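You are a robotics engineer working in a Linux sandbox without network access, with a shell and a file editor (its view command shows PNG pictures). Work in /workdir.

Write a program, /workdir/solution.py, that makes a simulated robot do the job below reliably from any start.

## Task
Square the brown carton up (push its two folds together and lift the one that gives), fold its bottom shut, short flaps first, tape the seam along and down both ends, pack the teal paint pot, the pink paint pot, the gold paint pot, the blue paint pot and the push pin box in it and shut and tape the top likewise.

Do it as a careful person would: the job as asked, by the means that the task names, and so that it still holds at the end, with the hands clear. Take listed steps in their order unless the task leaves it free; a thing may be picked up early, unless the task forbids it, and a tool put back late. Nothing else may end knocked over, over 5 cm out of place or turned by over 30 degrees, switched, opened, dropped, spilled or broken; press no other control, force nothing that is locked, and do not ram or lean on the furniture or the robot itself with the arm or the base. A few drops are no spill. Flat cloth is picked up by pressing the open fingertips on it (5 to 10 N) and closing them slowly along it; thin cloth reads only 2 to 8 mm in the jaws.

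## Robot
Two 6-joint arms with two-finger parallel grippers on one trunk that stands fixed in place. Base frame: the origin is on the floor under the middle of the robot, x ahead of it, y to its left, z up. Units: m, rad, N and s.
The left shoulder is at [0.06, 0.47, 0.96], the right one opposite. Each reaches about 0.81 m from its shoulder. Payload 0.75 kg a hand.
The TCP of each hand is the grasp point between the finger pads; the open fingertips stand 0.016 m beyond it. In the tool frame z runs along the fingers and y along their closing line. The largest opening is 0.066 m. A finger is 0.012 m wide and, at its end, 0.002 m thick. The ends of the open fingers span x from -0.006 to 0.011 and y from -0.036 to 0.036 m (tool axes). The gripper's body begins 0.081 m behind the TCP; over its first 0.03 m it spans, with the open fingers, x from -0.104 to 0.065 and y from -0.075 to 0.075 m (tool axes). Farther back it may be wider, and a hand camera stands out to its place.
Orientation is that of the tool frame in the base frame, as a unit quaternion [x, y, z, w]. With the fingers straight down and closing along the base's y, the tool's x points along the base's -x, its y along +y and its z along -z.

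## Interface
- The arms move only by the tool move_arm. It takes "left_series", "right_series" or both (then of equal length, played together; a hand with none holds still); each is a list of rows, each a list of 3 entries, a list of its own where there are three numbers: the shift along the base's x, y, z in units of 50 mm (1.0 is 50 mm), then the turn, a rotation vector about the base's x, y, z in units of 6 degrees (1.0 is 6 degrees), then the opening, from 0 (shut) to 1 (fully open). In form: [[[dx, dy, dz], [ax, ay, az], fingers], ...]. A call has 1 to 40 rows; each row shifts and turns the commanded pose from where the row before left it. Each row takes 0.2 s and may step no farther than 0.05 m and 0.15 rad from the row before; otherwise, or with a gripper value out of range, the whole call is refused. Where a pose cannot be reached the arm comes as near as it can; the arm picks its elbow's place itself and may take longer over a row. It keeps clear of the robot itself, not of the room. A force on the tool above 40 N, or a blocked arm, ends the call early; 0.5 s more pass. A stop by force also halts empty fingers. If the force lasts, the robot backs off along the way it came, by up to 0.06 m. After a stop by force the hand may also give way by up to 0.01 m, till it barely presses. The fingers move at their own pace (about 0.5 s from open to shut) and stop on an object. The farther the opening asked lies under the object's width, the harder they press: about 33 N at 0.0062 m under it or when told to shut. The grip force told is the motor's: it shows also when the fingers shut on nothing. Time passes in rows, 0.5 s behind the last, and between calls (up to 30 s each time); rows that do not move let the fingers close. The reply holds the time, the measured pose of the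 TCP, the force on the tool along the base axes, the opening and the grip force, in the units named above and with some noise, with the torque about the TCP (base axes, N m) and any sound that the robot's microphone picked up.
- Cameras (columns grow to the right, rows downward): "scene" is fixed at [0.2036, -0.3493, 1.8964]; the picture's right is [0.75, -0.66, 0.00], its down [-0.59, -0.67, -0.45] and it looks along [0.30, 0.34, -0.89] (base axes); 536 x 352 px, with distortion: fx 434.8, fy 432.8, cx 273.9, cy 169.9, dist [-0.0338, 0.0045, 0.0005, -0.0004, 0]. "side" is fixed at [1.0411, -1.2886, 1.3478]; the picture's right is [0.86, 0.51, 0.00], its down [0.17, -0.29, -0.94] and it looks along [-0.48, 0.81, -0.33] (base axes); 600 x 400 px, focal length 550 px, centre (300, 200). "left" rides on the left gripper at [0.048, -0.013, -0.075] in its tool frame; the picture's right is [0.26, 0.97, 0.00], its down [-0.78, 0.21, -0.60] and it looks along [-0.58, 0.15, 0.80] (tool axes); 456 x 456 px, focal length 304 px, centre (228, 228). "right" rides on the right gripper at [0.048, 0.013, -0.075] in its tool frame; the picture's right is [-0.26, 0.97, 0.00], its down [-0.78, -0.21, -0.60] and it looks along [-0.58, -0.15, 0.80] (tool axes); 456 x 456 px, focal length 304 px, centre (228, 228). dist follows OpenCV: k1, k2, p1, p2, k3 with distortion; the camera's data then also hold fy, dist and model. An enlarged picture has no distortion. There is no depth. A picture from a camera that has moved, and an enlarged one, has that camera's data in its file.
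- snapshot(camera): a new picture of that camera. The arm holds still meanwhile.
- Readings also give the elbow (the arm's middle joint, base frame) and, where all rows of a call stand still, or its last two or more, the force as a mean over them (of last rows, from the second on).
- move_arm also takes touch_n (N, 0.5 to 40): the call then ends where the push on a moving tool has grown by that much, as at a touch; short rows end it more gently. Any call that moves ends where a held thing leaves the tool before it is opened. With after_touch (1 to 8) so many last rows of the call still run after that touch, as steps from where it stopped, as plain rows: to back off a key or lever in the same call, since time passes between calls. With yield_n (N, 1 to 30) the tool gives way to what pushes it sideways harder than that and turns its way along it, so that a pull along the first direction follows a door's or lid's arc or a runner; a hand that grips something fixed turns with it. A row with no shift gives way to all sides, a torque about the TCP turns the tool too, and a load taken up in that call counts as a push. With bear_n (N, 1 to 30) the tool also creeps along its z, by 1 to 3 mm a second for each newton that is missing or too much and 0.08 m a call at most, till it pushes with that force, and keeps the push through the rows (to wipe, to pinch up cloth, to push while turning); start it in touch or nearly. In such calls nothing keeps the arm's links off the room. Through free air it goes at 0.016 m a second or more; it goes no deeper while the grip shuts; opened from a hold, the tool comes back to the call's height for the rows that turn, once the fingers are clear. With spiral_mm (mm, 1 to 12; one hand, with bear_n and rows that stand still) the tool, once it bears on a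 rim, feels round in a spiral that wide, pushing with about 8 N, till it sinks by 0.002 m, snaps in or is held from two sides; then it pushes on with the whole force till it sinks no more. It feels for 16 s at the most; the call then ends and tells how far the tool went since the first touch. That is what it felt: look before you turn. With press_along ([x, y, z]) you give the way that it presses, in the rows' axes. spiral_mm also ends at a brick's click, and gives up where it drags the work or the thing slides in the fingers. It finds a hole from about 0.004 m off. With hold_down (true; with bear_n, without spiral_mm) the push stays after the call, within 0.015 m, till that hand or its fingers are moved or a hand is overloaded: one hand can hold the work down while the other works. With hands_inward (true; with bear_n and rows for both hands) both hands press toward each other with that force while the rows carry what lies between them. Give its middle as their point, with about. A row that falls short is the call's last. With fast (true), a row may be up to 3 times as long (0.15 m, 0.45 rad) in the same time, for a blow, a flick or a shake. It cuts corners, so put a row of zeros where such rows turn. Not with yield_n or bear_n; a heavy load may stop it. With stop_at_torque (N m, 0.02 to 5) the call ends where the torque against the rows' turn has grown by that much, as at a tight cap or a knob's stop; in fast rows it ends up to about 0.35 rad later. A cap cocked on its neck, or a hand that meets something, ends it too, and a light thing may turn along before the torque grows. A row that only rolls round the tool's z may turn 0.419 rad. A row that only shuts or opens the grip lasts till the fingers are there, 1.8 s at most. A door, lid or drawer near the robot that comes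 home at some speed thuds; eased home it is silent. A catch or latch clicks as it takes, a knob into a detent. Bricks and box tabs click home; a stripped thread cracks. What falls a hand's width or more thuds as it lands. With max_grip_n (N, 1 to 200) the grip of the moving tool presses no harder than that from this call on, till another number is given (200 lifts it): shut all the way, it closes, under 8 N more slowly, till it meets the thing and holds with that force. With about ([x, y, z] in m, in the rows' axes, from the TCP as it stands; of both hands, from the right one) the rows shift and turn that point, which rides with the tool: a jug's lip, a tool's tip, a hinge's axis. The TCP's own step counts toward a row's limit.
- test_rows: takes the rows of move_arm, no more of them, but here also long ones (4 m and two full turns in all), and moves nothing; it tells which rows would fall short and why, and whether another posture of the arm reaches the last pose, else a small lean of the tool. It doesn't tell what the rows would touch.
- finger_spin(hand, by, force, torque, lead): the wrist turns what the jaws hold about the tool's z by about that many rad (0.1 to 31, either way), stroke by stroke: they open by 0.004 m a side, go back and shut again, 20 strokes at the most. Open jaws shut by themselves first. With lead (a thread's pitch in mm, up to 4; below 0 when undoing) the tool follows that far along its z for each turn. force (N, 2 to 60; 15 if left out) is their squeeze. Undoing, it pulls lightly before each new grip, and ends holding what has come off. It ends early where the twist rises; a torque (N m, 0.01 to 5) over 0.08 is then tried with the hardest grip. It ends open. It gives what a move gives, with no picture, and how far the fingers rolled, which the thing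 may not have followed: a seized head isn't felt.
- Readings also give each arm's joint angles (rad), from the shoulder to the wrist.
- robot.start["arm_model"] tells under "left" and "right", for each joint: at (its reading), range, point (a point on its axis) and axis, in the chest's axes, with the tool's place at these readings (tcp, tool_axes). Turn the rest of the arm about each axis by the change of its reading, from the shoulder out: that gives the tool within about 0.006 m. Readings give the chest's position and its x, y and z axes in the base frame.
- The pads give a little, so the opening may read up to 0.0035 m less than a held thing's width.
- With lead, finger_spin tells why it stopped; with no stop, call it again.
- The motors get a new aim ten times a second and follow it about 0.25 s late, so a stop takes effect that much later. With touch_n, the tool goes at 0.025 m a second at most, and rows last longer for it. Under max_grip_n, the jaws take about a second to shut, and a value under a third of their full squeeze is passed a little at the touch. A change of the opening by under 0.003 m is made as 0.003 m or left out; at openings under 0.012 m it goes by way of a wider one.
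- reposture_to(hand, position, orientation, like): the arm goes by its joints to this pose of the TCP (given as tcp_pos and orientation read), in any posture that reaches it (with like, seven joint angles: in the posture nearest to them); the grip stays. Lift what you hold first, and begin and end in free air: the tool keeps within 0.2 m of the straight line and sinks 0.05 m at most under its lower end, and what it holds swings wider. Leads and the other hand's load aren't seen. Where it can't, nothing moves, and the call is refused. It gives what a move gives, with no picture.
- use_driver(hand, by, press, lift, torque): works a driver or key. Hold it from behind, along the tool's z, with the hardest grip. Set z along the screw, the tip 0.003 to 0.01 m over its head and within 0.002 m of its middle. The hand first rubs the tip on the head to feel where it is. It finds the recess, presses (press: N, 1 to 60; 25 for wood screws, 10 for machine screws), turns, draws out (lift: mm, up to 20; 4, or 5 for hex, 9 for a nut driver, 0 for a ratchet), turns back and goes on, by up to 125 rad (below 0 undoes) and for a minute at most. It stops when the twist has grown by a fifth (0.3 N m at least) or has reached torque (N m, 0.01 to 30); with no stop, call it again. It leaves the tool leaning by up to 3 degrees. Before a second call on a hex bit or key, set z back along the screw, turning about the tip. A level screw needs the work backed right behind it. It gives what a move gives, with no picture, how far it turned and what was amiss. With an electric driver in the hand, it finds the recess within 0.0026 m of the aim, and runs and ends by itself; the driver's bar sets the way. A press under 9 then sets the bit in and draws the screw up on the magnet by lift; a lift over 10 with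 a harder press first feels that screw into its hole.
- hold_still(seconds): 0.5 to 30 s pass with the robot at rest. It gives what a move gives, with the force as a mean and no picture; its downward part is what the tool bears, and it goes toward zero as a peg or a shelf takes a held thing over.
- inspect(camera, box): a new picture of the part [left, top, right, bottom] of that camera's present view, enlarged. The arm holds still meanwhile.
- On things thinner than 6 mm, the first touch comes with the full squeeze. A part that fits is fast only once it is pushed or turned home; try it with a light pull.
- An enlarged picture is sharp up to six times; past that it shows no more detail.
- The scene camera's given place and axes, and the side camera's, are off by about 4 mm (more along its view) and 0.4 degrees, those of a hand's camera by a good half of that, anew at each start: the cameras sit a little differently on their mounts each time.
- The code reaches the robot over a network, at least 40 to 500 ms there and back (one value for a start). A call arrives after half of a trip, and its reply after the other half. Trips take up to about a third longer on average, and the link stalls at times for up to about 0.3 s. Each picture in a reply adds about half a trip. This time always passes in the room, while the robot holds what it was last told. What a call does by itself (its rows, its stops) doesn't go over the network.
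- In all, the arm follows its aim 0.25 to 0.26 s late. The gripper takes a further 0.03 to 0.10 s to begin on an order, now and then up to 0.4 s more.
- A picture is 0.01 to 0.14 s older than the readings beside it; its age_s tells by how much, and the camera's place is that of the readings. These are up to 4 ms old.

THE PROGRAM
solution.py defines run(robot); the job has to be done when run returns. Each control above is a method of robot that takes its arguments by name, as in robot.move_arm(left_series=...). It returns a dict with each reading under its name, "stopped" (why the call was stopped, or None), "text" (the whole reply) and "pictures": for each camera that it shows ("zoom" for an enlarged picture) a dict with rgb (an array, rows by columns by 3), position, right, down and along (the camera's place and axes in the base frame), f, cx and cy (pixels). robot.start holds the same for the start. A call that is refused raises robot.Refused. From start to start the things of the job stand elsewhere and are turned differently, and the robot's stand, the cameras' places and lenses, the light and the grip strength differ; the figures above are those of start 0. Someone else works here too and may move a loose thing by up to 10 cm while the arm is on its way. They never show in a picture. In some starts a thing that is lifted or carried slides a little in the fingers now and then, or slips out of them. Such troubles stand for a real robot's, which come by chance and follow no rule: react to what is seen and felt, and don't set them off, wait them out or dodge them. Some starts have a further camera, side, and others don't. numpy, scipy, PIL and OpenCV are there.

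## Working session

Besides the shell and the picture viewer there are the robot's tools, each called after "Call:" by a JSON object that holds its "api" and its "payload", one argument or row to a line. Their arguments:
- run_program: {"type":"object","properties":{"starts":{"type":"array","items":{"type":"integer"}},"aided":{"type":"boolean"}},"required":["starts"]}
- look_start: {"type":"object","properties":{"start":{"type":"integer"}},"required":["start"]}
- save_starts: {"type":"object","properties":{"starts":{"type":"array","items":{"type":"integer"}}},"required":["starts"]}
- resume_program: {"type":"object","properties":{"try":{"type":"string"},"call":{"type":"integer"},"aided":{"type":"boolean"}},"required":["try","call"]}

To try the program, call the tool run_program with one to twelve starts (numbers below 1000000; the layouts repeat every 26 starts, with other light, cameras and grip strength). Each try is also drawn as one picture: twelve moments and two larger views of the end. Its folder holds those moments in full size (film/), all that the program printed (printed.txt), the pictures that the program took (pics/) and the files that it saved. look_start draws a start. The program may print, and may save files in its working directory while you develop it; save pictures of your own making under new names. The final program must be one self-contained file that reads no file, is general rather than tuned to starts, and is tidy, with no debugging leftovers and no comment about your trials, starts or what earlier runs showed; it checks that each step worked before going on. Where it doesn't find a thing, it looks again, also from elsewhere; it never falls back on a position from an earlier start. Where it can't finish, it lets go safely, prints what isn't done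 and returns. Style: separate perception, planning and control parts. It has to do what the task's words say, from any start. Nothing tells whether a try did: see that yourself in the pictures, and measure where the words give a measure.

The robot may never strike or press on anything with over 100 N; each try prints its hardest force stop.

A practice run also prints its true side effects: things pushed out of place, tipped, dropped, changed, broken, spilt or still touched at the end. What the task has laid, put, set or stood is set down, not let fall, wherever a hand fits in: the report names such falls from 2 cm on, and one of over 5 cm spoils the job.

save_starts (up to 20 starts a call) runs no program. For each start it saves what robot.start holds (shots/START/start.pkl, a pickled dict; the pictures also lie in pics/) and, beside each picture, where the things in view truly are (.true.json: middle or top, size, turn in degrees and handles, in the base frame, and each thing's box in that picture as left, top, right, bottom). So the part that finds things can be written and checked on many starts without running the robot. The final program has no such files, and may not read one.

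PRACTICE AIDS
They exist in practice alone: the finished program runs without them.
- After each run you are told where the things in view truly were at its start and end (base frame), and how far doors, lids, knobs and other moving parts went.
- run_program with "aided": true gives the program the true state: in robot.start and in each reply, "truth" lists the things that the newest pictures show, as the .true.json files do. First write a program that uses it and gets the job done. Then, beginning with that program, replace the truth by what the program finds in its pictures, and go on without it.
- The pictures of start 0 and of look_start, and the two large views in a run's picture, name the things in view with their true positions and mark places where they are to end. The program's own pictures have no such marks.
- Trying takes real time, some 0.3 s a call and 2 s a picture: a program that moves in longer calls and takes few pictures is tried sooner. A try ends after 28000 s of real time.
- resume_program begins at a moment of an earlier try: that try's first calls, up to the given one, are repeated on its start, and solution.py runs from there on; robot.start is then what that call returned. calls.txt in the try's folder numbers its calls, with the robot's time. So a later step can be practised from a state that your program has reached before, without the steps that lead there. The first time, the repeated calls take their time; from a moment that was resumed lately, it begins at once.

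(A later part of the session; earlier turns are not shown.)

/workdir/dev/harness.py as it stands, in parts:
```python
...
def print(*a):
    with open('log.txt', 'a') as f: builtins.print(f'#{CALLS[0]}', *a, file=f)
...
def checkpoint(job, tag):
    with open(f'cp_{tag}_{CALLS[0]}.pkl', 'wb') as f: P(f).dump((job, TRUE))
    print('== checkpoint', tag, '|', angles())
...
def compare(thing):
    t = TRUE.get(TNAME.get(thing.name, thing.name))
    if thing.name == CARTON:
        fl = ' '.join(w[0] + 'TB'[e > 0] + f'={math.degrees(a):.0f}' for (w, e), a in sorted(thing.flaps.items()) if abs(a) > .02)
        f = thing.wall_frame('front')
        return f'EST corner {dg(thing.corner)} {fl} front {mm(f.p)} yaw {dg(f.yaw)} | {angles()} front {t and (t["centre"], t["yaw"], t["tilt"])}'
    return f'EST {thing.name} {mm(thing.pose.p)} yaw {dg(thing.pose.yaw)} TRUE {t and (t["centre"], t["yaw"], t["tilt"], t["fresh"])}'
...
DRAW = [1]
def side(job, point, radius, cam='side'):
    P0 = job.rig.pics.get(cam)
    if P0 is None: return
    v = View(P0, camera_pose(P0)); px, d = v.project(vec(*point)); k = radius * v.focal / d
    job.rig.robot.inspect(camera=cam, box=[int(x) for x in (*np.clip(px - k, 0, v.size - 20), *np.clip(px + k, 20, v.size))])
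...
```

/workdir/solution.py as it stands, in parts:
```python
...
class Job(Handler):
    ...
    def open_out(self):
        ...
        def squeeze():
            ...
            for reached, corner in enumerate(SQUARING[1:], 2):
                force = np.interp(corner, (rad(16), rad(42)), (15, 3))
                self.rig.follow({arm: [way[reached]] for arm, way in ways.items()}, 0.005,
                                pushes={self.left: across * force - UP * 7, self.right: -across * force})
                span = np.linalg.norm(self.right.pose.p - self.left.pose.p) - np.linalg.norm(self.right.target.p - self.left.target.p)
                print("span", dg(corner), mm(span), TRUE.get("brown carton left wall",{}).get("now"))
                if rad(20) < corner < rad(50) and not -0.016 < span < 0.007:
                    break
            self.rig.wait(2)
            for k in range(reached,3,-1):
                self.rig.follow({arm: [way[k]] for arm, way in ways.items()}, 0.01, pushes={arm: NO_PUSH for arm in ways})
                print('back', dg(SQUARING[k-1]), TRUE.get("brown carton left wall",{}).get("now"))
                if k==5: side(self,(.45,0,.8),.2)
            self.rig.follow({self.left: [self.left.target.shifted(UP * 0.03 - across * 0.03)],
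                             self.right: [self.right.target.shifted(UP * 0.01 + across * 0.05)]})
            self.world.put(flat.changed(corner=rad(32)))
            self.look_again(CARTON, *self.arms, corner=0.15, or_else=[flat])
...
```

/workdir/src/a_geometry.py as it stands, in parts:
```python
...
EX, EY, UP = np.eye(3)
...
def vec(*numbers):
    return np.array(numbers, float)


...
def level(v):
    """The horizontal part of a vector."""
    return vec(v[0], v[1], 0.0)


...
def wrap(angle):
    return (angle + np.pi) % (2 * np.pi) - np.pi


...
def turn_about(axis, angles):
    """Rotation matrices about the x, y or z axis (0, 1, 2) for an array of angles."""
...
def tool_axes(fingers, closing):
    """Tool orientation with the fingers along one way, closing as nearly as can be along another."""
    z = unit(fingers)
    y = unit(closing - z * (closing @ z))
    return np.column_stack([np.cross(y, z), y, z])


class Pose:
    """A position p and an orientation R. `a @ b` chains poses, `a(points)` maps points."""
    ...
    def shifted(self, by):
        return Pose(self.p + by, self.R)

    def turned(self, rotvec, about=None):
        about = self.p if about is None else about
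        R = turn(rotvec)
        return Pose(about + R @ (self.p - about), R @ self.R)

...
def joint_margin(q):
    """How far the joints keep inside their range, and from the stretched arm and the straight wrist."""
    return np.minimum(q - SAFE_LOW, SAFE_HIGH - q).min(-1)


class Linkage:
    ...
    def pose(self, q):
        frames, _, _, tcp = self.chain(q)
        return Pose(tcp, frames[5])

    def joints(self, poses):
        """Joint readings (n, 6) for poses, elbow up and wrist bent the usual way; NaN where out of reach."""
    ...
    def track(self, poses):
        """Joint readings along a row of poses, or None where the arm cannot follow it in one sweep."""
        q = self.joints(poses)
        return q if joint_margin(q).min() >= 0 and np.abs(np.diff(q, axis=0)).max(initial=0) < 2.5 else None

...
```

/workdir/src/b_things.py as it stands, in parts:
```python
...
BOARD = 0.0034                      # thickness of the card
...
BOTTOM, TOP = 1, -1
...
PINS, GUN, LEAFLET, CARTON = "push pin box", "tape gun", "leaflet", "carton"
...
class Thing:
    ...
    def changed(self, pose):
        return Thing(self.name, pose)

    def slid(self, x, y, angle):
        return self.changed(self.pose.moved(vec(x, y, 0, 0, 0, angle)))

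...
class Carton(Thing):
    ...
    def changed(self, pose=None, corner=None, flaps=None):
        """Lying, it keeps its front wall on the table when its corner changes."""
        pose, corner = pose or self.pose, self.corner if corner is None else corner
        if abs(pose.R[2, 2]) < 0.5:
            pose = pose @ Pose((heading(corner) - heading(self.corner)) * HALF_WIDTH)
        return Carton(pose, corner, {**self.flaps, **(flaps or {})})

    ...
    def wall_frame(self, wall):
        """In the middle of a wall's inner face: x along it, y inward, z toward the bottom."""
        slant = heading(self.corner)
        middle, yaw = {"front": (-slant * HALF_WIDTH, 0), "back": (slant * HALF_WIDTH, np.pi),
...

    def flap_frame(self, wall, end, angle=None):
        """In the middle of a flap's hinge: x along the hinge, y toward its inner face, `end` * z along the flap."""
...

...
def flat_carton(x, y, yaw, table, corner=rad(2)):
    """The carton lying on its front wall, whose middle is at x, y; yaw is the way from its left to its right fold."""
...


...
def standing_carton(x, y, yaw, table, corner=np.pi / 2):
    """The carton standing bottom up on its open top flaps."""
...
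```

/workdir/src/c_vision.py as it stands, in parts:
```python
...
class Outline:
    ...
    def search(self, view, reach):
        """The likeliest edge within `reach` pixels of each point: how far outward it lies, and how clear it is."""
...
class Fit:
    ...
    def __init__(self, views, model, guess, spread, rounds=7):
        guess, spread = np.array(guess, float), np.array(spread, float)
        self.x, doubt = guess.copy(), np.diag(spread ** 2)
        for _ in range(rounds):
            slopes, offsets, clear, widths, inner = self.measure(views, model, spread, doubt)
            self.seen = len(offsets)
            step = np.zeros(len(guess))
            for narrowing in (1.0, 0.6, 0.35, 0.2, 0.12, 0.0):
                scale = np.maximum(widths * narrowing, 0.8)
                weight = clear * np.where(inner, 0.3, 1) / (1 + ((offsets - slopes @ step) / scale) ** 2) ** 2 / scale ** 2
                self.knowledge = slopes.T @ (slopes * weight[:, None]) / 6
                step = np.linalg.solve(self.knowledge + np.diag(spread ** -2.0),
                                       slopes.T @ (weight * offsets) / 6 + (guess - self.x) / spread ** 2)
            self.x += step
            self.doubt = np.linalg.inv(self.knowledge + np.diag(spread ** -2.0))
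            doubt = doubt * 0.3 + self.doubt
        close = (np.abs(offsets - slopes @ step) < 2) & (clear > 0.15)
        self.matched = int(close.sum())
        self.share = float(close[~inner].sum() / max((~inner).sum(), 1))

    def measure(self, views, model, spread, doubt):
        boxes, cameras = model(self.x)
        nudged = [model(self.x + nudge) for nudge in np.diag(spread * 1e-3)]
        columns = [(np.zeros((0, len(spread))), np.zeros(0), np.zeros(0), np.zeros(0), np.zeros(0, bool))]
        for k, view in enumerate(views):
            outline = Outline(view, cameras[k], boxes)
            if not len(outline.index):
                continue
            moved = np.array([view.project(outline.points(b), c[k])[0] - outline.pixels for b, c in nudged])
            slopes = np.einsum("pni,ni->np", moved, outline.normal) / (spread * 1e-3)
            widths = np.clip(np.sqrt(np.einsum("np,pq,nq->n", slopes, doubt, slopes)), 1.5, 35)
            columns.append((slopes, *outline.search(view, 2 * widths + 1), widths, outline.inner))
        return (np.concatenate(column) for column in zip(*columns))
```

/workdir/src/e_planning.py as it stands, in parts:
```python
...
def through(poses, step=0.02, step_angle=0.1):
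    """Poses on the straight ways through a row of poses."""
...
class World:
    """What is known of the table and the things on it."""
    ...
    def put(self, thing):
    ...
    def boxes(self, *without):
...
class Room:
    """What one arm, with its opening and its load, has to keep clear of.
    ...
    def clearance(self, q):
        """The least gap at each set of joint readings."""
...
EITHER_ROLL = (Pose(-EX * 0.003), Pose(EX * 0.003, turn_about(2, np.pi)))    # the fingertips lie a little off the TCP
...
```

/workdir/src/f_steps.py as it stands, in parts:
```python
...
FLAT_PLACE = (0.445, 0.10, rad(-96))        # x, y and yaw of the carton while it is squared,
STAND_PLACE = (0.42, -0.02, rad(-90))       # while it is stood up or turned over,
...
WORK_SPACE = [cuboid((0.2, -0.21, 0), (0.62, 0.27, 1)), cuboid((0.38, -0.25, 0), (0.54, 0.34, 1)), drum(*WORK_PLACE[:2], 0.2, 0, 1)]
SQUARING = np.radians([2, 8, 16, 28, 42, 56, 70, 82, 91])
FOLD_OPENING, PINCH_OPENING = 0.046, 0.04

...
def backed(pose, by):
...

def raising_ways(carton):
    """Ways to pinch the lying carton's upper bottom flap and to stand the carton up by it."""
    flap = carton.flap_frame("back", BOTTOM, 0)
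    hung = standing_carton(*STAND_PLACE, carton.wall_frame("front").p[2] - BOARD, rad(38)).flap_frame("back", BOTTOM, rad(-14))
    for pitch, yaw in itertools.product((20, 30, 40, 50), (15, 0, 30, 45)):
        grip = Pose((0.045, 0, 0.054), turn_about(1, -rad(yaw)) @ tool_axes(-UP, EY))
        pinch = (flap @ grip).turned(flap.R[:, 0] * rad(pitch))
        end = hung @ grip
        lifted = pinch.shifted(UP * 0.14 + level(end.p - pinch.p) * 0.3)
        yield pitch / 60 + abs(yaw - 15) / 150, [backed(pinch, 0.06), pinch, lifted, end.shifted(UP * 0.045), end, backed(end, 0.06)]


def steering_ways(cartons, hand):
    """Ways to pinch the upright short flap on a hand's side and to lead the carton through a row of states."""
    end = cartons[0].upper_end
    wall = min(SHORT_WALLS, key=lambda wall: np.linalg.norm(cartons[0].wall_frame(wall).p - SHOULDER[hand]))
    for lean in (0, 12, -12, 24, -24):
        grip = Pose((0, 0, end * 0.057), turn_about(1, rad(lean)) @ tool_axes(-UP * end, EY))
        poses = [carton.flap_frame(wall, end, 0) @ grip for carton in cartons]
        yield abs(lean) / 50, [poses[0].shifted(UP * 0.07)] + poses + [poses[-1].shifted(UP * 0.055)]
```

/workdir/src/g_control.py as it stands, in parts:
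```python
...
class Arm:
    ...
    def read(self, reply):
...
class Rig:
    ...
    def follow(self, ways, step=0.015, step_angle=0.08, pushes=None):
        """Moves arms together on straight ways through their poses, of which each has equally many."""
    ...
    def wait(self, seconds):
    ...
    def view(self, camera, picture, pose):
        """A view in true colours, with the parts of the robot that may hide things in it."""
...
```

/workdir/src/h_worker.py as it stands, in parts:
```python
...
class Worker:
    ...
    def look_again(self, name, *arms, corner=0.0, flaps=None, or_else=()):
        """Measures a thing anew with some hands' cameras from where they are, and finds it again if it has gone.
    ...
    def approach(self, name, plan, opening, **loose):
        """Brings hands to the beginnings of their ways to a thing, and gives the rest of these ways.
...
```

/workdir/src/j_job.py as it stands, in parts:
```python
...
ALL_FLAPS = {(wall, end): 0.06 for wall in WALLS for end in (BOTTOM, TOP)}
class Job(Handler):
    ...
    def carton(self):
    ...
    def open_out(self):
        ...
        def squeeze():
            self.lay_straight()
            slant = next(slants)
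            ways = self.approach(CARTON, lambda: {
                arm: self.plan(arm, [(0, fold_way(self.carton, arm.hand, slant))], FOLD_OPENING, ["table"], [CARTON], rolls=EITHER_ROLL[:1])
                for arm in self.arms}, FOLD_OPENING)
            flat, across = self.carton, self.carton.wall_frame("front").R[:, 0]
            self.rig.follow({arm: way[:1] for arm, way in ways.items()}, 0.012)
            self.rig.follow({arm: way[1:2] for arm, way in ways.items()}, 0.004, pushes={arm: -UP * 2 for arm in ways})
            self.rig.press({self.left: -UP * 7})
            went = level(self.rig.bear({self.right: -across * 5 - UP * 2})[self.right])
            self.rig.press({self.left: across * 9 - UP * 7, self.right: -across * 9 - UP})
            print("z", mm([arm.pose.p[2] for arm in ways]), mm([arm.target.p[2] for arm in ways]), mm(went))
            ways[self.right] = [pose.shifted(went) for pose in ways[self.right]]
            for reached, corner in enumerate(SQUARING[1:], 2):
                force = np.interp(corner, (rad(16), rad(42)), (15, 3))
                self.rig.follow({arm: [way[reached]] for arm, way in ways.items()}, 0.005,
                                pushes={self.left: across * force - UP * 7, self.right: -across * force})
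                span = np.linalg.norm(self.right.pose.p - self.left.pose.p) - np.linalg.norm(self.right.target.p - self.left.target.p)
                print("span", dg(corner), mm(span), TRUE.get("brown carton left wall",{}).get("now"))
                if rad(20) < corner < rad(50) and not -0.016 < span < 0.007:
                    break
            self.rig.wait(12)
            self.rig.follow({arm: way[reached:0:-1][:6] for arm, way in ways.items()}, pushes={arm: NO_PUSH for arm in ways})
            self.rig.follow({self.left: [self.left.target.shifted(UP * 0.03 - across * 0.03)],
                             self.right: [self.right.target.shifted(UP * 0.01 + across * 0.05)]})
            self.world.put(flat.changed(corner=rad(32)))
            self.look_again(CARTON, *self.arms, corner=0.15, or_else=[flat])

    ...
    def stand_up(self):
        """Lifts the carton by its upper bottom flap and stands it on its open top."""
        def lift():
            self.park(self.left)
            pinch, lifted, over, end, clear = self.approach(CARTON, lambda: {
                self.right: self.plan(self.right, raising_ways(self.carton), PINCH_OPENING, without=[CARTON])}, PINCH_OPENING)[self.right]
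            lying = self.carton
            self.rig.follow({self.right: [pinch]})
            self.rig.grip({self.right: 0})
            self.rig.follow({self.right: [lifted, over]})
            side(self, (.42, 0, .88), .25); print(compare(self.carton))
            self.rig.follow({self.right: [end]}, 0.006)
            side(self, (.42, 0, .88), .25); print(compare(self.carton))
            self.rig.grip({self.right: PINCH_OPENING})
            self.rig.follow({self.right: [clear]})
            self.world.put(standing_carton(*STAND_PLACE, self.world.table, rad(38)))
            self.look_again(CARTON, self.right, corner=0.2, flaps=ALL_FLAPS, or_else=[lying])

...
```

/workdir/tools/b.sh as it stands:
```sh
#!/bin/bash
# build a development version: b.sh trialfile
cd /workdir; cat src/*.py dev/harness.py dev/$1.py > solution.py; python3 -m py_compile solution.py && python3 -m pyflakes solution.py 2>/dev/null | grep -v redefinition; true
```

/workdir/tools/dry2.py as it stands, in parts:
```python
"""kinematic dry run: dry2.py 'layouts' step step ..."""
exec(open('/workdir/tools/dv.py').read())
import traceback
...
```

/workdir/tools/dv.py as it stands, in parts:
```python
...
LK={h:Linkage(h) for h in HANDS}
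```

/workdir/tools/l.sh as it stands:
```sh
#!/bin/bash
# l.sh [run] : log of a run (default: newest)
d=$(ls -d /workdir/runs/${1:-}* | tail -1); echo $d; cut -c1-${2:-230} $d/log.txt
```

```bash
cd /workdir; cat > /tmp/q1.py <<'E'
exec(open('/workdir/tools/dv.py').read())
w=World(); C=w.put(flat_carton(*FLAT_PLACE,.74,rad(27)))
room=Room(LK['right'],.036,w.boxes(CARTON))
flap=C.flap_frame('back',BOTTOM,0)
for off in (.045,0,-.04):
  for pitch in (8,12,16,20,25,30):
    out=f'{off} {pitch}:'
    for yaw in (-15,0,15,30,45,60):
        grip = Pose((off, 0, 0.054), turn_about(1, -rad(yaw)) @ tool_axes(-UP, EY))
        pinch=(flap@grip).turned(flap.R[:,0]*rad(pitch)); s=''
        for r in EITHER_ROLL:
            q=LK['right'].track(through([backed(pinch,.045)@r,pinch@r]))
            s+='     -  ' if q is None else f' {joint_margin(q).min():.2f}/{room.clearance(q).min()*1e3:3.0f}'
        out+=' |'+s
    print(out)
print(pinch.p,pinch.R)
E
OMP_NUM_THREADS=1 python3 /tmp/q1.py
```

```text
0.045 8: |     -       -   | 0.05/-36 0.07/-36 | 0.18/-36 0.19/-37 | 0.26/-37 0.27/-37 | 0.30/-40 0.30/-39 | 0.06/-31 0.04/-26
0.045 12: |     -       -   | 0.09/-25 0.11/-25 | 0.22/-26 0.23/-26 | 0.29/-26 0.30/-27 | 0.33/-30 0.33/-30 | 0.06/-28 0.04/-24
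0.045 16: |     -       -   | 0.12/-14 0.14/-14 | 0.25/-15 0.26/-15 | 0.33/-16 0.33/-17 | 0.36/-20 0.36/-20 | 0.05/-21 0.03/-18
0.045 20: |     -       -   | 0.15/-13 0.17/-14 | 0.28/-15 0.29/-13 | 0.36/-11 0.36/ -7 | 0.39/-10 0.39/-11 | 0.03/-12 0.02/-11
0.045 25: |     -   0.00/-13 | 0.19/-14 0.21/-15 | 0.32/-15 0.33/-13 | 0.39/-12 0.40/ -7 | 0.42/ -0 0.42/  1 | 0.01/ -2     -  
0.045 30: | 0.00/ -8 0.04/-12 | 0.22/-13 0.24/-14 | 0.35/-14 0.36/-13 | 0.43/-11 0.43/ -7 | 0.45/ -0 0.45/  6 |     -       -  
0 8: | 0.01/-35 0.03/-35 | 0.17/-36 0.18/-36 | 0.27/-36 0.27/-37 | 0.33/-37 0.33/-37 | 0.35/-40 0.35/-40 | 0.01/-36     -  
0 12: | 0.05/-25 0.07/-25 | 0.21/-25 0.22/-25 | 0.30/-26 0.31/-26 | 0.36/-27 0.37/-27 | 0.38/-30 0.38/-31 |     -       -  
0 16: | 0.09/-14 0.11/-16 | 0.24/-17 0.25/-18 | 0.34/-18 0.35/-16 | 0.40/-17 0.40/-17 | 0.41/-20 0.41/-21 |     -       -  
0 20: | 0.13/-13 0.15/-17 | 0.27/-18 0.29/-19 | 0.37/-19 0.38/-18 | 0.43/-16 0.43/-11 | 0.43/-11 0.41/-12 |     -       -  
0 25: | 0.16/-13 0.18/-17 | 0.31/-18 0.32/-19 | 0.41/-20 0.42/-18 | 0.47/-16 0.47/-12 | 0.42/ -5 0.40/  0 |     -       -  
0 30: | 0.19/-13 0.21/-16 | 0.34/-17 0.36/-19 | 0.45/-19 0.46/-17 | 0.51/-16 0.51/-12 | 0.40/ -5 0.38/  2 |     -       -  
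-0.04 8: | 0.13/-37 0.14/-36 | 0.25/-36 0.26/-36 | 0.33/-36 0.33/-37 | 0.37/-37 0.37/-37 | 0.38/-40 0.37/-40 |     -       -  
-0.04 12: | 0.17/-26 0.19/-26 | 0.29/-26 0.30/-26 | 0.37/-27 0.37/-26 | 0.41/-29 0.41/-28 | 0.39/-30 0.37/-31 |     -       -  
-0.04 16: | 0.21/-16 0.22/-20 | 0.32/-21 0.33/-22 | 0.40/-22 0.41/-21 | 0.45/-19 0.45/-19 | 0.38/-20 0.36/-21 |     -       -  
-0.04 20: | 0.24/-17 0.25/-21 | 0.36/-22 0.37/-23 | 0.44/-24 0.45/-22 | 0.48/-20 0.49/-15 | 0.37/-11 0.35/-12 |     -       -  
-0.04 25: | 0.27/-17 0.29/-21 | 0.40/-22 0.41/-24 | 0.49/-24 0.49/-22 | 0.52/-21 0.50/-16 | 0.35/ -9 0.33/ -2 |     -       -  
-0.04 30: | 0.31/-17 0.32/-20 | 0.44/-20 0.45/-20 | 0.53/-20 0.53/-21 | 0.52/-20 0.50/-16 | 0.32/ -9 0.30/ -3 |     -       -  
[ 0.325 -0.062  0.813] [[ 0.694 -0.497  0.521]
 [-0.576  0.052  0.816]
 [-0.433 -0.866 -0.25 ]]
```

```bash
cd /workdir; python3 - <<'E'
p='src/f_steps.py'; s=open(p).read()
a=s.index('def raising_ways'); b=s.index('def steering_ways')
s=s[:a]+'''def raising_ways(carton):
    """Ways to pinch the lying carton's upper bottom flap, to let the carton hang level and to stand it up."""
    flap = carton.flap_frame("back", BOTTOM, 0)
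    hung = standing_carton(*STAND_PLACE, carton.wall_frame("front").p[2] - BOARD, HUNG_CORNER).flap_frame("back", BOTTOM, 0)
    for pitch, yaw in itertools.product((25, 30, 35, 40, 50), (15, 30, 40, 50)):
        grip = Pose((0.03, 0, 0.054), turn_about(1, -rad(yaw)) @ tool_axes(-UP, EY))
        pinch = (flap @ grip).turned(flap.R[:, 0] * rad(pitch))
        end, inward = hung @ grip, hung.R[:, 1]
        lift = UP * 0.17 + level(end.p - pinch.p) * 0.4
        yield pitch / 40 + yaw / 150, [backed(pinch, 0.05), pinch, pinch.shifted(lift * 0.7), (flap @ grip).shifted(lift),
                                       end.shifted(UP * 0.05 + inward * 0.035), end.shifted(UP * 0.016 + inward * 0.035), end, backed(end, 0.07)]


'''+s[b:]
s=s.replace('SQUARING = np.radians([2, 8, 16, 28, 42, 56, 70, 82, 91])','SQUARING = np.radians([2, 8, 16, 28, 42, 56, 70, 86])\nHUNG_CORNER = rad(45)')
open(p,'w').write(s)
p='src/j_job.py'; s=open(p).read()
s=s.replace('self.rig.wait(12)','self.rig.wait(2)').replace('way[reached:0:-1][:6]','way[reached:0:-1][:5]')
s=s.replace('pinch, lifted, over, end, clear = self.approach(CARTON','pinch, lifted, held_level, over, landing, end, clear = self.approach(CARTON')
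s=s.replace('''            self.rig.follow({self.right: [lifted, over]})
''','''            side(self, (.42, 0, .88), .25); print(compare(self.carton))
            self.rig.follow({self.right: [lifted, held_level]})
            self.rig.wait(3)
            side(self, (.42, 0, .88), .25); print(compare(self.carton))
            self.rig.follow({self.right: [over]})
''').replace('self.rig.follow({self.right: [end]}, 0.006)','self.rig.follow({self.right: [landing, end]}, 0.006)').replace('self.world.table, rad(38)))','self.world.table, HUNG_CORNER))')
open(p,'w').write(s)
E
cat > dev/t6.py <<'E'
RESUME=('077_start4','opened')
def trial(job):
    job.stand_up(); checkpoint(job,'stood')
E
cat > /tmp/q1.py <<'E'
exec(open('/workdir/tools/dv.py').read())
w=World(); C=w.put(flat_carton(*FLAT_PLACE,.74,rad(27)))
room=Room(LK['right'],.04,w.boxes(CARTON))
for c,way in raising_ways(C):
    s=f'{c:.2f}'
    for r in EITHER_ROLL:
        q=LK['right'].joints([p@r for p in way]); s+=' | '+' '.join(f'{m:5.2f}' for m in joint_margin(q))+f' gap {np.nanmin(room.clearance(q))*1e3:.0f}'
    print(s)
E
OMP_NUM_THREADS=1 python3 /tmp/q1.py; tools/b.sh t6
```

```text
0.72 |  0.44  0.35  0.63  0.57  0.22  0.39  0.14   nan gap -21 |  0.45  0.36  0.48  0.59  0.28  0.44  0.21   nan gap -19
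0.82 |  0.52  0.42  0.47  0.68  0.62  0.64  0.51  0.53 gap -17 |  0.53  0.43  0.46  0.69  0.65  0.65  0.53  0.57 gap -13
0.89 |  0.54  0.44  0.37  0.54  0.71  0.69  0.58  0.70 gap -10 |  0.55  0.44  0.37  0.52  0.72  0.70  0.59  0.71 gap -4
0.96 |  0.34  0.31  0.29  0.22  0.71  0.65  0.61  0.75 gap 0 |  0.32  0.29  0.26  0.20  0.70  0.64  0.61  0.75 gap 1
0.85 |  0.48  0.39  0.65  0.57  0.22  0.39  0.14   nan gap -17 |  0.49  0.40  0.40  0.59  0.28  0.44  0.21   nan gap -19
0.95 |  0.57  0.46  0.39  0.68  0.62  0.64  0.51  0.53 gap -17 |  0.57  0.46  0.38  0.69  0.65  0.65  0.53  0.57 gap -13
1.02 |  0.58  0.47  0.28  0.54  0.71  0.69  0.58  0.70 gap -10 |  0.59  0.47  0.28  0.52  0.72  0.70  0.59  0.71 gap -4
1.08 |  0.32  0.29  0.27  0.22  0.71  0.65  0.61  0.75 gap 0 |  0.30  0.27  0.25  0.20  0.70  0.64  0.61  0.75 gap 8
0.97 |  0.52  0.42  0.61  0.57  0.22  0.39  0.14   nan gap -9 |  0.53  0.43  0.30  0.59  0.28  0.44  0.21   nan gap -10
1.07 |  0.49  0.44  0.31  0.68  0.62  0.64  0.51  0.53 gap -8 |  0.49  0.44  0.31  0.69  0.65  0.65  0.53  0.57 gap -10
1.14 |  0.48  0.43  0.18  0.54  0.71  0.69  0.58  0.70 gap -8 |  0.49  0.43  0.18  0.52  0.72  0.70  0.59  0.71 gap -3
1.21 |  0.28  0.26  0.18  0.22  0.71  0.65  0.61  0.75 gap 1 |  0.26  0.23  0.19  0.20  0.70  0.64  0.61  0.75 gap 8
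1.10 |  0.56  0.45  0.58  0.57  0.22  0.39  0.14   nan gap 4 |  0.57  0.46  0.19  0.59  0.28  0.44  0.21   nan gap 2
1.20 |  0.39  0.35  0.25  0.68  0.62  0.64  0.51  0.53 gap 1 |  0.39  0.35  0.24  0.69  0.65  0.65  0.53  0.57 gap 2
1.27 |  0.38  0.33  0.09  0.54  0.71  0.69  0.58  0.70 gap 1 |  0.38  0.34  0.09  0.52  0.72  0.70  0.59  0.71 gap 1
1.33 |  0.24  0.21  0.09  0.22  0.71  0.65  0.61  0.75 gap 3 |  0.21  0.19  0.10  0.20  0.70  0.64  0.61  0.75 gap 9
1.35 |  0.51  0.44  0.56  0.57  0.22  0.39  0.14   nan gap 30 |  0.36  0.37 -0.05  0.59  0.28  0.44  0.21   nan gap 28
1.45 |  0.21  0.17  0.18  0.68  0.62  0.64  0.51  0.53 gap 21 |  0.20  0.17  0.12  0.69  0.65  0.65  0.53  0.57 gap 20
1.52 |  0.16  0.14 -0.06  0.54  0.71  0.69  0.58  0.70 gap 19 |  0.17  0.15 -0.07  0.52  0.72  0.70  0.59  0.71 gap 20
1.58 |  0.09  0.08 -0.07  0.22  0.71  0.65  0.61  0.75 gap 19 |  0.06  0.05 -0.13  0.20  0.70  0.64  0.61  0.75 gap 19
```

```bash
cd /workdir; python3 - <<'E'
p='src/f_steps.py'; s=open(p).read()
s=s.replace('itertools.product((25, 30, 35, 40, 50), (15, 30, 40, 50))','itertools.product((38, 42, 46, 50), (20, 28, 36))')
s=s.replace('yield pitch / 40 + yaw / 150, [backed(pinch, 0.05), pinch, pinch.shifted(lift * 0.7), (flap @ grip).shifted(lift),','yield pitch / 30 + yaw / 150, [backed(pinch, 0.05), pinch, (flap @ grip).shifted(lift),')
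open(p,'w').write(s)
p='src/j_job.py'; s=open(p).read()
s=s.replace('pinch, lifted, held_level, over,','pinch, lifted, over,')
s=s.replace('''            self.rig.grip({self.right: 0})
            side(self, (.42, 0, .88), .25); print(compare(self.carton))
            self.rig.follow({self.right: [lifted, held_level]})
''','''            self.right.opening = 0
            self.rig.follow({self.right: [pinch, lifted]}, 0.03)
''')
s=s.replace('''PINCH_OPENING, without=[CARTON])}, PINCH_OPENING)''','''RAISE_OPENING, without=[CARTON])}, RAISE_OPENING)''')
open(p,'w').write(s)
E
sed -i 's/FOLD_OPENING, PINCH_OPENING = 0.046, 0.04/FOLD_OPENING, RAISE_OPENING, PINCH_OPENING = 0.046, 0.056, 0.04/' src/f_steps.py
OMP_NUM_THREADS=1 python3 /tmp/q1.py; tools/b.sh t6
```

```text
1.40 |  0.55  0.47  0.61  0.38  0.52  0.32  0.16 gap -3 |  0.54  0.47  0.63  0.43  0.56  0.37  0.23 gap -4
1.45 |  0.45  0.40  0.67  0.58  0.62  0.50  0.48 gap -3 |  0.45  0.40  0.68  0.61  0.63  0.51  0.51 gap -2
1.51 |  0.41  0.36  0.65  0.69  0.67  0.56  0.67 gap -3 |  0.41  0.37  0.64  0.70  0.68  0.57  0.68 gap -3
1.53 |  0.49  0.44  0.61  0.38  0.52  0.32  0.16 gap 7 |  0.48  0.43  0.63  0.43  0.56  0.37  0.23 gap 5
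1.59 |  0.37  0.33  0.67  0.58  0.62  0.50  0.48 gap 4 |  0.37  0.33  0.68  0.61  0.63  0.51  0.51 gap 5
1.64 |  0.33  0.29  0.65  0.69  0.67  0.56  0.67 gap 7 |  0.33  0.29  0.64  0.70  0.68  0.57  0.68 gap 5
1.67 |  0.44  0.38  0.61  0.38  0.52  0.32  0.16 gap 17 |  0.43  0.38  0.63  0.43  0.56  0.37  0.23 gap 15
1.72 |  0.30  0.26  0.67  0.58  0.62  0.50  0.48 gap 13 |  0.30  0.26  0.68  0.61  0.63  0.51  0.51 gap 12
1.77 |  0.24  0.21  0.65  0.69  0.67  0.56  0.67 gap 12 |  0.24  0.21  0.64  0.70  0.68  0.57  0.68 gap 13
1.80 |  0.39  0.34  0.61  0.38  0.52  0.32  0.16 gap 27 |  0.38  0.33  0.63  0.43  0.56  0.37  0.23 gap 25
1.85 |  0.24  0.20  0.67  0.58  0.62  0.50  0.48 gap 22 |  0.23  0.19  0.68  0.61  0.63  0.51  0.51 gap 20
1.91 |  0.16  0.13  0.65  0.69  0.67  0.56  0.67 gap 19 |  0.16  0.13  0.64  0.70  0.68  0.57  0.68 gap 19
```

Call:
{"api": "resume_program", "payload": {
  "try": "077_start4",
  "call": 101,
  "aided": true
}}

```text
start 4: the program ran to its end; ended at 310 s after 19 calls; force stops 0; side effects: none; picture: runs/081_start4/film.png
truly, at the start (base frame, m): brown carton middle [0.463, 0.092, 0.742], turned -93.0 degrees; teal paint pot middle [0.59, 0.215, 0.76], turned -79.0 degrees; brown carton inside top [0.421, 0.095, 0.818], turned -93.0 degrees; pink paint pot middle [0.61, 0.322, 0.76], turned -102.0 degrees; gold paint pot middle [0.499, -0.312, 0.76], turned -84.0 degrees; blue paint pot middle [0.743, -0.344, 0.76], turned -105.0 degrees; push pin box middle [0.463, 0.29, 0.757], turned -90.0 degrees; brown carton left bottom flap middle [0.382, 0.127, 0.748], turned to 0.0 degrees (shut 90.0, open 0.0); brown carton back bottom flap middle [0.369, -0.053, 0.751], turned to 0.0 degrees (shut 90.0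, open 0.0); brown carton front bottom flap middle [0.377, 0.097, 0.742], turned to 0.0 degrees (shut 90.0, open 0.0); brown carton left wall middle [0.464, 0.123, 0.748], turned to 2.0 degrees (shut 90.0, open 0.0); brown carton back wall middle [0.455, -0.057, 0.751], turned to 178.0 degrees (shut 90.0, open 0.0); brown carton left top flap middle [0.547, 0.118, 0.748], turned to 0.0 degrees (shut 90.0, open 0.0); brown carton front top flap middle [0.549, 0.088, 0.742], turned to 0.0 degrees (shut 90.0, open 0.0); brown carton back top flap middle [0.542, -0.062, 0.751], turned to 0.0 degrees (shut 90.0, open 0.0)
truly, at the end (base frame, m): brown carton middle [0.382, 0.045, 0.864], turned -89.0 degrees; teal paint pot middle [0.331, 0.354, 0.76], turned -79.0 degrees; brown carton inside top [0.458, 0.046, 0.906], turned -89.0 degrees; pink paint pot middle [0.61, 0.322, 0.76], turned -102.0 degrees; gold paint pot middle [0.499, -0.312, 0.76], turned -84.0 degrees; blue paint pot middle [0.743, -0.344, 0.76], turned -105.0 degrees; push pin box middle [0.454, 0.403, 0.757], turned -55.0 degrees; brown carton back bottom flap middle [0.474, -0.079, 0.95], turned to -6.6 degrees (shut 90.0, open 0.0); brown carton right bottom flap middle [0.426, -0.123, 0.946], turned to 0.1 degrees (shut 90.0, open 0.0); brown carton back wall middle [0.469, -0.079, 0.864], turned to 147.2 degrees (shut 90.0, open 0.0); brown carton front bottom flap middle [0.382, 0.045, 0.95], turned to 0.4 degrees (shut 90.0, open 0.0); brown carton right wall middle [0.426, -0.123, 0.864], turned to 32.8 degrees (shut 90.0, open 0.0); brown carton left bottom flap middle [0.425, 0.089, 0.946], turned to 0.0 degrees (shut 90.0, open 0.0); brown carton left wall middle [0.425, 0.089, 0.864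], turned to 32.8 degrees (shut 90.0, open 0.0); brown carton back top flap middle [0.468, -0.079, 0.778], turned to 1.4 degrees (shut 90.0, open 0.0); brown carton right top flap middle [0.426, -0.123, 0.782], turned to 0.1 degrees (shut 90.0, open 0.0)
truly, parts that move: brown carton left bottom flap turns from 90 (shut) to 0 (open) degrees: 0 at the start, 0 to 0 on the way, 0 at the end; brown carton back bottom flap turns from 90 (shut) to 0 (open) degrees: 0 at the start, -8.6 to 0.7 on the way, -6.6 at the end; brown carton front bottom flap turns from 90 (shut) to 0 (open) degrees: 0 at the start, 0 to 0.4 on the way, 0.4 at the end; brown carton left wall turns from 90 (shut) to 0 (open) degrees: 2 at the start, 2 to 38.5 on the way, 32.8 at the end; brown carton back wall turns from 90 (shut) to 0 (open) degrees: 178 at the start, 141.5 to 178 on the way, 147.2 at the end; brown carton left top flap turns from 90 (shut) to 0 (open) degrees: 0 at the start, 0 to 0 on the way, 0 at the end; brown carton front top flap turns from 90 (shut) to 0 (open) degrees: 0 at the start, 0 to 1.3 on the way, 0.6 at the end; brown carton back top flap turns from 90 (shut) to 0 (open) degrees: 0 at the start, -1.2 to 2 on the way, 1.4 at the end
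```

```bash
cd /workdir; tools/l.sh "" 200
```

```text
/workdir/runs/081_start4
#106    measure share 0.88 of 315 EST corner 27.2  front 454.2 102.9 743.2 yaw -97.5 | TRUE lW=27 rW=27 front ([0.456, 0.101, 0.742], -97.0, 0)
#112 EST corner 27.2  front 454.2 102.9 743.2 yaw -97.5 | TRUE bB=-7 bT=-1 fT=1 lW=38 rW=38 front ([0.529, 0.054, 0.889], -99.0, 7)
#114 EST corner 27.2  front 454.2 102.9 743.2 yaw -97.5 | TRUE bB=-9 bT=-1 lW=38 rT=1 rW=38 front ([0.356, 0.033, 0.885], -90.0, 81)
#116 EST corner 27.2  front 454.2 102.9 743.2 yaw -97.5 | TRUE bT=2 lW=35 rW=35 front ([0.384, 0.044, 0.867], -89.0, 92)
#120    measure share 0.83 of 381 EST corner 33.4 bT=2 bB=-6 lT=-1 front 381.2 47.2 863.8 yaw -89.0 | TRUE bB=-7 bT=1 lW=33 rW=33 front ([0.382, 0.045, 0.864], -89.0, 90)
#120    measure share 0.01 of 182 EST corner 24.7  front 453.6 103.1 743.2 yaw -98.0 | TRUE bB=-7 bT=1 lW=33 rW=33 front ([0.382, 0.045, 0.864], -89.0, 90)
#120 == checkpoint stood | TRUE bB=-7 bT=1 lW=33 rW=33
#120 end, cpu 0.9 TRUE bB=-7 bT=1 lW=33 rW=33
```

```bash
cd /workdir; cat dev/e20.py | head -70; echo ------; cat dev/e24.py
```

```text
def run(robot):
    b=Bot(robot,('035',112,20))
    Z=A([0,0,1.]); ex=A([1,0,0.]); ey=A([0,1,0.])
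    c=A([.3765,.0035,.908])
    R=tool(-Z-ey*.12,x=-ey)
    def P(l,h,g=0): return tip(c+ex*(l-.004)+ey*.03+Z*h,R),R,g
    def pose(s,a,r,lean,off=0):
        R=tool(-Z-s*ey*np.tan(rad(lean)),x=-s*ey)
        d=Z*np.cos(rad(a))-s*ey*np.sin(rad(a)); n=Z*np.sin(rad(a))+s*ey*np.cos(rad(a))
        return tip(c+Z*.004+s*ey*.077+d*r+n*(.004+off)-ex*.004,R),R,0
    def up(p,h): return (p[0]+Z*h,p[1],p[2])
    b.go('left',P(0,.04,.8))
    for h,w in ((.012,.8),(0,.75),(-.012,.69),(-.022,.64)):
        b.go('left',P(0,h,w),v=.006); b.angles()
    b.goq('right',*up(pose(-1,0,.055,55,.03),.03),branch=1)
    b.go('right',pose(-1,0,.055,55,.015))
    for a in (15,30,45,55):
        b.go('right',pose(-1,a,.05,55),v=.01); b.angles()
    b.zoom('side',c,.22); b.zoom('scene',c,.2)
    b.go('left',P(0,-.01,.4),P(0,.03,.3),(P(0,.085,0)[0]+ey*.03,tool(-Z-ey*.4,x=-ey),0)); b.angles()
    b.go('left',up(pose(1,0,.055,35,.03),.04),pose(1,0,.055,35,.015))
    for a,a2 in ((15,55),(35,55),(55,55),(75,75),(95,95),(110,110)):
        b.go2([pose(1,a,.05,35)],[pose(-1,a2,.05,40)],v=.01); b.angles()
    b.r.hold_still(seconds=5)
    b.zoom('side',c,.22)
    b.go2([up(pose(1,60,.05,35,.03),.02)],[up(pose(-1,60,.05,35,.03),.02)],quiet=True); b.angles()
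    b.zoom('side',c,.22)
    b.truth('carton','wall')
------
def run(robot):
    b=Bot(robot,('041',152,20))
    c=A([.387,.005,.914]); L=Rz(rad(3))[:,0]; W=np.cross(Z,L)
    def pose(s,a,r,lean,off=0):
        R=tool(-Z-s*W*np.tan(rad(lean)),x=-s*W)
        d=Z*np.cos(rad(a))-s*W*np.sin(rad(a)); n=Z*np.sin(rad(a))+s*W*np.cos(rad(a))
        return tip(c+s*W*.077+d*r+n*(.004+off)-ex*.004,R),R,0
    def up(p,h): return (p[0]+Z*h,p[1],p[2])
    b.goq('left',*up(pose(1,38,.05,35,.03),.04),branch=1)
    b.goq('right',*up(pose(-1,38,.05,35,.03),.04),branch=1)
    b.go2([pose(1,38,.05,35,.015)],[pose(-1,38,.05,35,.015)])
    for a in (50,70,90,110,125):
        b.go2([pose(1,a,.05,35)],[pose(-1,a,.05,35)],v=.01); b.angles()
    b.r.hold_still(seconds=3)
    b.go2([pose(1,80,.05,35),pose(1,50,.05,35,.02),up(pose(1,50,.05,35,.02),.03)],[pose(-1,80,.05,35),pose(-1,50,.05,35,.02),up(pose(-1,50,.05,35,.02),.03)]); b.angles()
    b.goq('right',A([.38,-.44,.95]),tool(-Z,y=ey),1,branch=1)
    b.snap('scene'); b.truth('carton','wall')
    t=b.T['left wall']['centre']; u=b.T['right wall']['centre']; c=(A(t)+u)/2; c[2]=.914; L=unit(A(u)-t); W=np.cross(Z,L)
    RL=tool(-Z+L*np.tan(rad(25)),y=W); p=c-L*.055
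    b.goq('left',tip(p+Z*.08,RL),RL,1,branch=1)
    b.go('left',(tip(p+Z*.05,RL),),v=.01); e=b.p['left']-b.cmd['left'][0]; e[2]=0; p=p-e
    for h in (.03,.01,-.01,-.025):
        b.go('left',(tip(p+Z*h,RL),),v=.01); b.angles()
    b.zoom('side',c,.22); b.zoom('scene',c,.2)
    b.truth('carton','wall')
    b.snap('scene'); b.truth('gun')
    pickgun(b); inhand(b); b.angles()
```

```bash
cd /workdir; sed -i 's/HUNG_CORNER = rad(45)/HUNG_CORNER = rad(35)/' src/f_steps.py; python3 - <<'E'
p='src/j_job.py'; s=open(p).read()
s=s.replace('''            side(self, (.42, 0, .88), .25); print(compare(self.carton))
''','')
s=s.replace('''            self.rig.follow({self.right: [over]})
''','''            self.rig.follow({self.right: [over]})
''')
s+='''
    def steer(self, place, bends=()):
        """Takes the open carton by its upright short flaps, carries it to a place (x, y, yaw) and bends it there."""
        def plan():
            cartons = carried(self.carton, place, bends)
            return {arm: self.plan(arm, steering_ways(cartons, arm.hand), PINCH_OPENING, without=[CARTON]) for arm in self.arms}

        ways = self.approach(CARTON, plan, PINCH_OPENING, corner=0.05, flaps=ALL_FLAPS)
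        self.rig.follow({arm: way[:1] for arm, way in ways.items()})
        self.rig.grip({arm: 0 for arm in ways})
        self.rig.follow({arm: way[1:-1] for arm, way in ways.items()}, 0.012, 0.06)
        self.rig.grip({arm: PINCH_OPENING for arm in ways})
        self.rig.follow({arm: way[-1:] for arm, way in ways.items()})
        self.world.put(carried(self.carton, place, bends)[-1])
        self.look_again(CARTON, *self.arms, corner=0.12, flaps=ALL_FLAPS)
'''
open(p,'w').write(s)
p='src/f_steps.py'; s=open(p).read()
s=s.replace('''def steering_ways''','''def carried(carton, place, bends):
    """The carton's states as it is lifted, carried to a place (x, y, yaw), bent to some corner angles and set down."""
    shift, angle = level(vec(*place) - carton.pose.p), wrap(2 * (place[2] - carton.pose.yaw)) / 2
    count = math.ceil(abs(angle) / 0.2) + 1
    states = [carton.slid(*(shift * share)[:2], angle * share) for share in np.linspace(0, 1, count + 1)]
    states += [states[-1].changed(corner=corner) for corner in bends]
    return [carton] + [state.changed(state.pose.shifted(UP * 0.012)) for state in states] + states[-1:]


def steering_ways''')
open(p,'w').write(s)
E
cat > dev/t6.py <<'E'
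RESUME=('081_start4','stood')
def trial(job):
    DRAW[0]=0
    for bends in ((90,137,80),(100,),(80,),(140,90)):
        job.steer(STAND_PLACE,np.radians(bends)); checkpoint(job,'s')
E
tools/b.sh t6
```

```text
(no output)
```

Call:
{"api": "resume_program", "payload": {
  "try": "081_start4",
  "call": 120,
  "aided": true
}}

```text
start 4: the program ran to its end; ended at 452 s after 40 calls; force stops 0; side effects: none; picture: runs/082_start4/film.png
truly, at the start (base frame, m): brown carton middle [0.463, 0.092, 0.742], turned -93.0 degrees; teal paint pot middle [0.59, 0.215, 0.76], turned -79.0 degrees; brown carton inside top [0.421, 0.095, 0.818], turned -93.0 degrees; pink paint pot middle [0.61, 0.322, 0.76], turned -102.0 degrees; gold paint pot middle [0.499, -0.312, 0.76], turned -84.0 degrees; blue paint pot middle [0.743, -0.344, 0.76], turned -105.0 degrees; push pin box middle [0.463, 0.29, 0.757], turned -90.0 degrees; brown carton left bottom flap middle [0.382, 0.127, 0.748], turned to 0.0 degrees (shut 90.0, open 0.0); brown carton back bottom flap middle [0.369, -0.053, 0.751], turned to 0.0 degrees (shut 90.0, open 0.0); brown carton front bottom flap middle [0.377, 0.097, 0.742], turned to 0.0 degrees (shut 90.0, open 0.0); brown carton left wall middle [0.464, 0.123, 0.748], turned to 2.0 degrees (shut 90.0, open 0.0); brown carton back wall middle [0.455, -0.057, 0.751], turned to 178.0 degrees (shut 90.0, open 0.0); brown carton left top flap middle [0.547, 0.118, 0.748], turned to 0.0 degrees (shut 90.0, open 0.0); brown carton front top flap middle [0.549, 0.088, 0.742], turned to 0.0 degrees (shut 90.0, open 0.0); brown carton back top flap middle [0.542, -0.062, 0.751], turned to 0.0 degrees (shut 90.0, open 0.0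)
truly, at the end (base frame, m): brown carton middle [0.382, 0.045, 0.864], turned -89.0 degrees; teal paint pot middle [0.331, 0.354, 0.76], turned -79.0 degrees; brown carton inside top [0.458, 0.046, 0.906], turned -89.0 degrees; pink paint pot middle [0.61, 0.322, 0.76], turned -102.0 degrees; gold paint pot middle [0.499, -0.312, 0.76], turned -84.0 degrees; blue paint pot middle [0.743, -0.344, 0.76], turned -105.0 degrees; push pin box middle [0.454, 0.403, 0.757], turned -55.0 degrees; red tape gun middle [0.505, -0.478, 0.769], turned 4.0 degrees
truly, parts that move: brown carton left bottom flap turns from 90 (shut) to 0 (open) degrees: 0 at the start, 0 to 0 on the way, 0 at the end; brown carton back bottom flap turns from 90 (shut) to 0 (open) degrees: 0 at the start, -8.6 to 0.7 on the way, -6.6 at the end; brown carton front bottom flap turns from 90 (shut) to 0 (open) degrees: 0 at the start, 0 to 0.4 on the way, 0.4 at the end; brown carton left wall turns from 90 (shut) to 0 (open) degrees: 2 at the start, 2 to 38.5 on the way, 32.8 at the end; brown carton back wall turns from 90 (shut) to 0 (open) degrees: 178 at the start, 141.5 to 178 on the way, 147.2 at the end; brown carton left top flap turns from 90 (shut) to 0 (open) degrees: 0 at the start, -1.3 to 0 on the way, -1.3 at the end; brown carton front top flap turns from 90 (shut) to 0 (open) degrees: 0 at the start, 0 to 0.6 on the way, 0.6 at the end; brown carton back top flap turns from 90 (shut) to 0 (open) degrees: 0 at the start, -1.2 to 2 on the way, 1.4 at the end
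```

```bash
cd /workdir; tools/l.sh "" 200
```

```text
/workdir/runs/082_start4
#125    measure share 0.59 of 578 EST corner 32.6 bT=2 bB=-8 lT=-1 lB=2 front 381.7 47.4 863.8 yaw -88.6 | TRUE bB=-7 lT=-1 lW=33 rW=33 front ([0.382, 0.045, 0.864], -89.0, 90)
#125    measure share 0.59 of 578 EST corner 32.6 bT=2 bB=-8 lT=-1 lB=2 front 381.7 47.4 863.8 yaw -88.6 | TRUE bB=-7 lT=-1 lW=33 rW=33 front ([0.382, 0.045, 0.864], -89.0, 90)
#128    measure share 1.00 of 171 EST corner 33.5 bT=2 bB=-6 lT=-1 lB=1 front 381.3 47.1 863.8 yaw -89.1 | TRUE  front ([0.382, 0.045, 0.864], -89.0, 90)
#133    measure share 0.56 of 578 EST corner 32.8 bT=2 bB=-8 lT=-1 lB=1 rB=2 front 380.7 47.1 863.8 yaw -88.6 | TRUE bB=-7 lT=-1 lW=33 rW=33 front ([0.382, 0.045, 0.864], -89.0, 90)
#133    measure share 0.59 of 540 EST corner 32.3 bT=2 bB=-8 lT=-2 lB=1 front 381.5 47.2 863.8 yaw -88.4 | TRUE bB=-7 lT=-1 lW=33 rW=33 front ([0.382, 0.045, 0.864], -89.0, 90)
#136    measure share 1.00 of 171 EST corner 33.6 bT=2 bB=-6 lT=-1 lB=2 front 381.4 47.2 863.8 yaw -89.2 | TRUE  front ([0.382, 0.045, 0.864], -89.0, 90)
#141    measure share 0.58 of 534 EST corner 32.7 bT=2 bB=-8 lT=-2 lB=2 front 381.4 47.1 863.8 yaw -88.7 | TRUE bB=-7 lT=-1 lW=33 rW=33 front ([0.382, 0.045, 0.864], -89.0, 90)
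#141    measure share 0.57 of 536 EST corner 32.7 bT=2 bB=-8 lT=-2 lB=2 front 381.4 47.1 863.8 yaw -88.7 | TRUE bB=-7 lT=-1 lW=33 rW=33 front ([0.382, 0.045, 0.864], -89.0, 90)
#144    measure share 1.00 of 171 EST corner 33.6 bT=2 bB=-6 lT=-2 lB=2 front 381.6 47.2 863.8 yaw -89.2 | TRUE  front ([0.382, 0.045, 0.864], -89.0, 90)
#149    measure share 0.55 of 579 EST corner 32.5 bT=2 bB=-8 lT=-2 lB=2 front 381.6 47.4 863.8 yaw -88.6 | TRUE bB=-7 lT=-1 lW=33 rW=33 front ([0.382, 0.045, 0.864], -89.0, 90)
#149    measure share 0.56 of 579 EST corner 32.6 bT=2 bB=-8 lT=-2 lB=2 front 381.6 47.4 863.8 yaw -88.6 | TRUE bB=-7 lT=-1 lW=33 rW=33 front ([0.382, 0.045, 0.864], -89.0, 90)
#152    measure share 0.98 of 171 EST corner 33.6 bT=2 bB=-5 lT=-2 lB=2 front 381.7 47.2 863.8 yaw -89.2 | TRUE  front ([0.382, 0.045, 0.864], -89.0, 90)
#157    measure share 0.60 of 536 EST corner 32.5 bB=-8 lT=-1 lB=2 front 381.6 47.3 863.8 yaw -88.5 | TRUE bB=-7 lT=-1 lW=33 rW=33 front ([0.382, 0.045, 0.864], -89.0, 90)
#157    measure share 0.61 of 534 EST corner 32.5 bB=-8 lT=-1 lB=2 front 381.6 47.3 863.8 yaw -88.5 | TRUE bB=-7 lT=-1 lW=33 rW=33 front ([0.382, 0.045, 0.864], -89.0, 90)
#160    measure share 0.98 of 171 EST corner 33.6 bT=2 bB=-5 lT=-2 lB=2 front 381.8 47.3 863.8 yaw -89.2 | TRUE  front ([0.382, 0.045, 0.864], -89.0, 90)
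#160 Traceback (most recent call last):
  File "solution.py", line 1633, in run
    try: trial(job)
         ~~~~~^^^^^
  File "solution.py", line 1640, in trial
    job.steer(STAND_PLACE,np.radians(bends)); checkpoint(job,'s')
    ~~~~~~~~~^^^^^^^^^^^^^^^^^^^^^^^^^^^^^^^
  File "solution.py", line 1545, in steer
    ways = self.approach(CARTON, plan, PINCH_OPENING, corner=0.05, flaps=ALL_FLAPS)
  File "solution.py", line 1355, in approach
    raise Trouble(f"the {name} does not keep its place")
<run_path>.Trouble: the carton does not keep its place

#160 end, cpu 9.7 TRUE 
```

```bash
cd /workdir; python3 - <<'E'
p='src/c_vision.py'; s=open(p).read()
s=s.replace("slopes, offsets, clear, widths, inner = self.measure","slopes, offsets, clear, widths, grain, inner = self.measure")
s=s.replace("scale = np.maximum(widths * narrowing, 0.8)","scale = np.maximum(widths * narrowing, 0.8 * grain)")
s=s.replace("(np.abs(offsets - slopes @ step) < 2)","(np.abs(offsets - slopes @ step) < 2 * grain)")
s=s.replace("columns = [(np.zeros((0, len(spread))), np.zeros(0), np.zeros(0), np.zeros(0), np.zeros(0, bool))]","columns = [(np.zeros((0, len(spread))), *np.zeros((4, 0)), np.zeros(0, bool))]")
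s=s.replace("""            widths = np.clip(np.sqrt(np.einsum("np,pq,nq->n", slopes, doubt, slopes)), 1.5, 35)
            columns.append((slopes, *outline.search(view, 2 * widths + 1), widths, outline.inner))""","""            grain = np.clip(0.001 * view.focal / outline.depth, 1, 8)
            widths = np.clip(np.sqrt(np.einsum("np,pq,nq->n", slopes, doubt, slopes)), 1.5 * grain, 35)
            columns.append((slopes, *outline.search(view, 2 * widths + 1), widths, grain, outline.inner))""")
open(p,'w').write(s)
E
sed -i 's/    DRAW\[0\]=0/    DRAW[0]=1/' dev/t6.py; tools/b.sh t6
```

```text
(no output)
```

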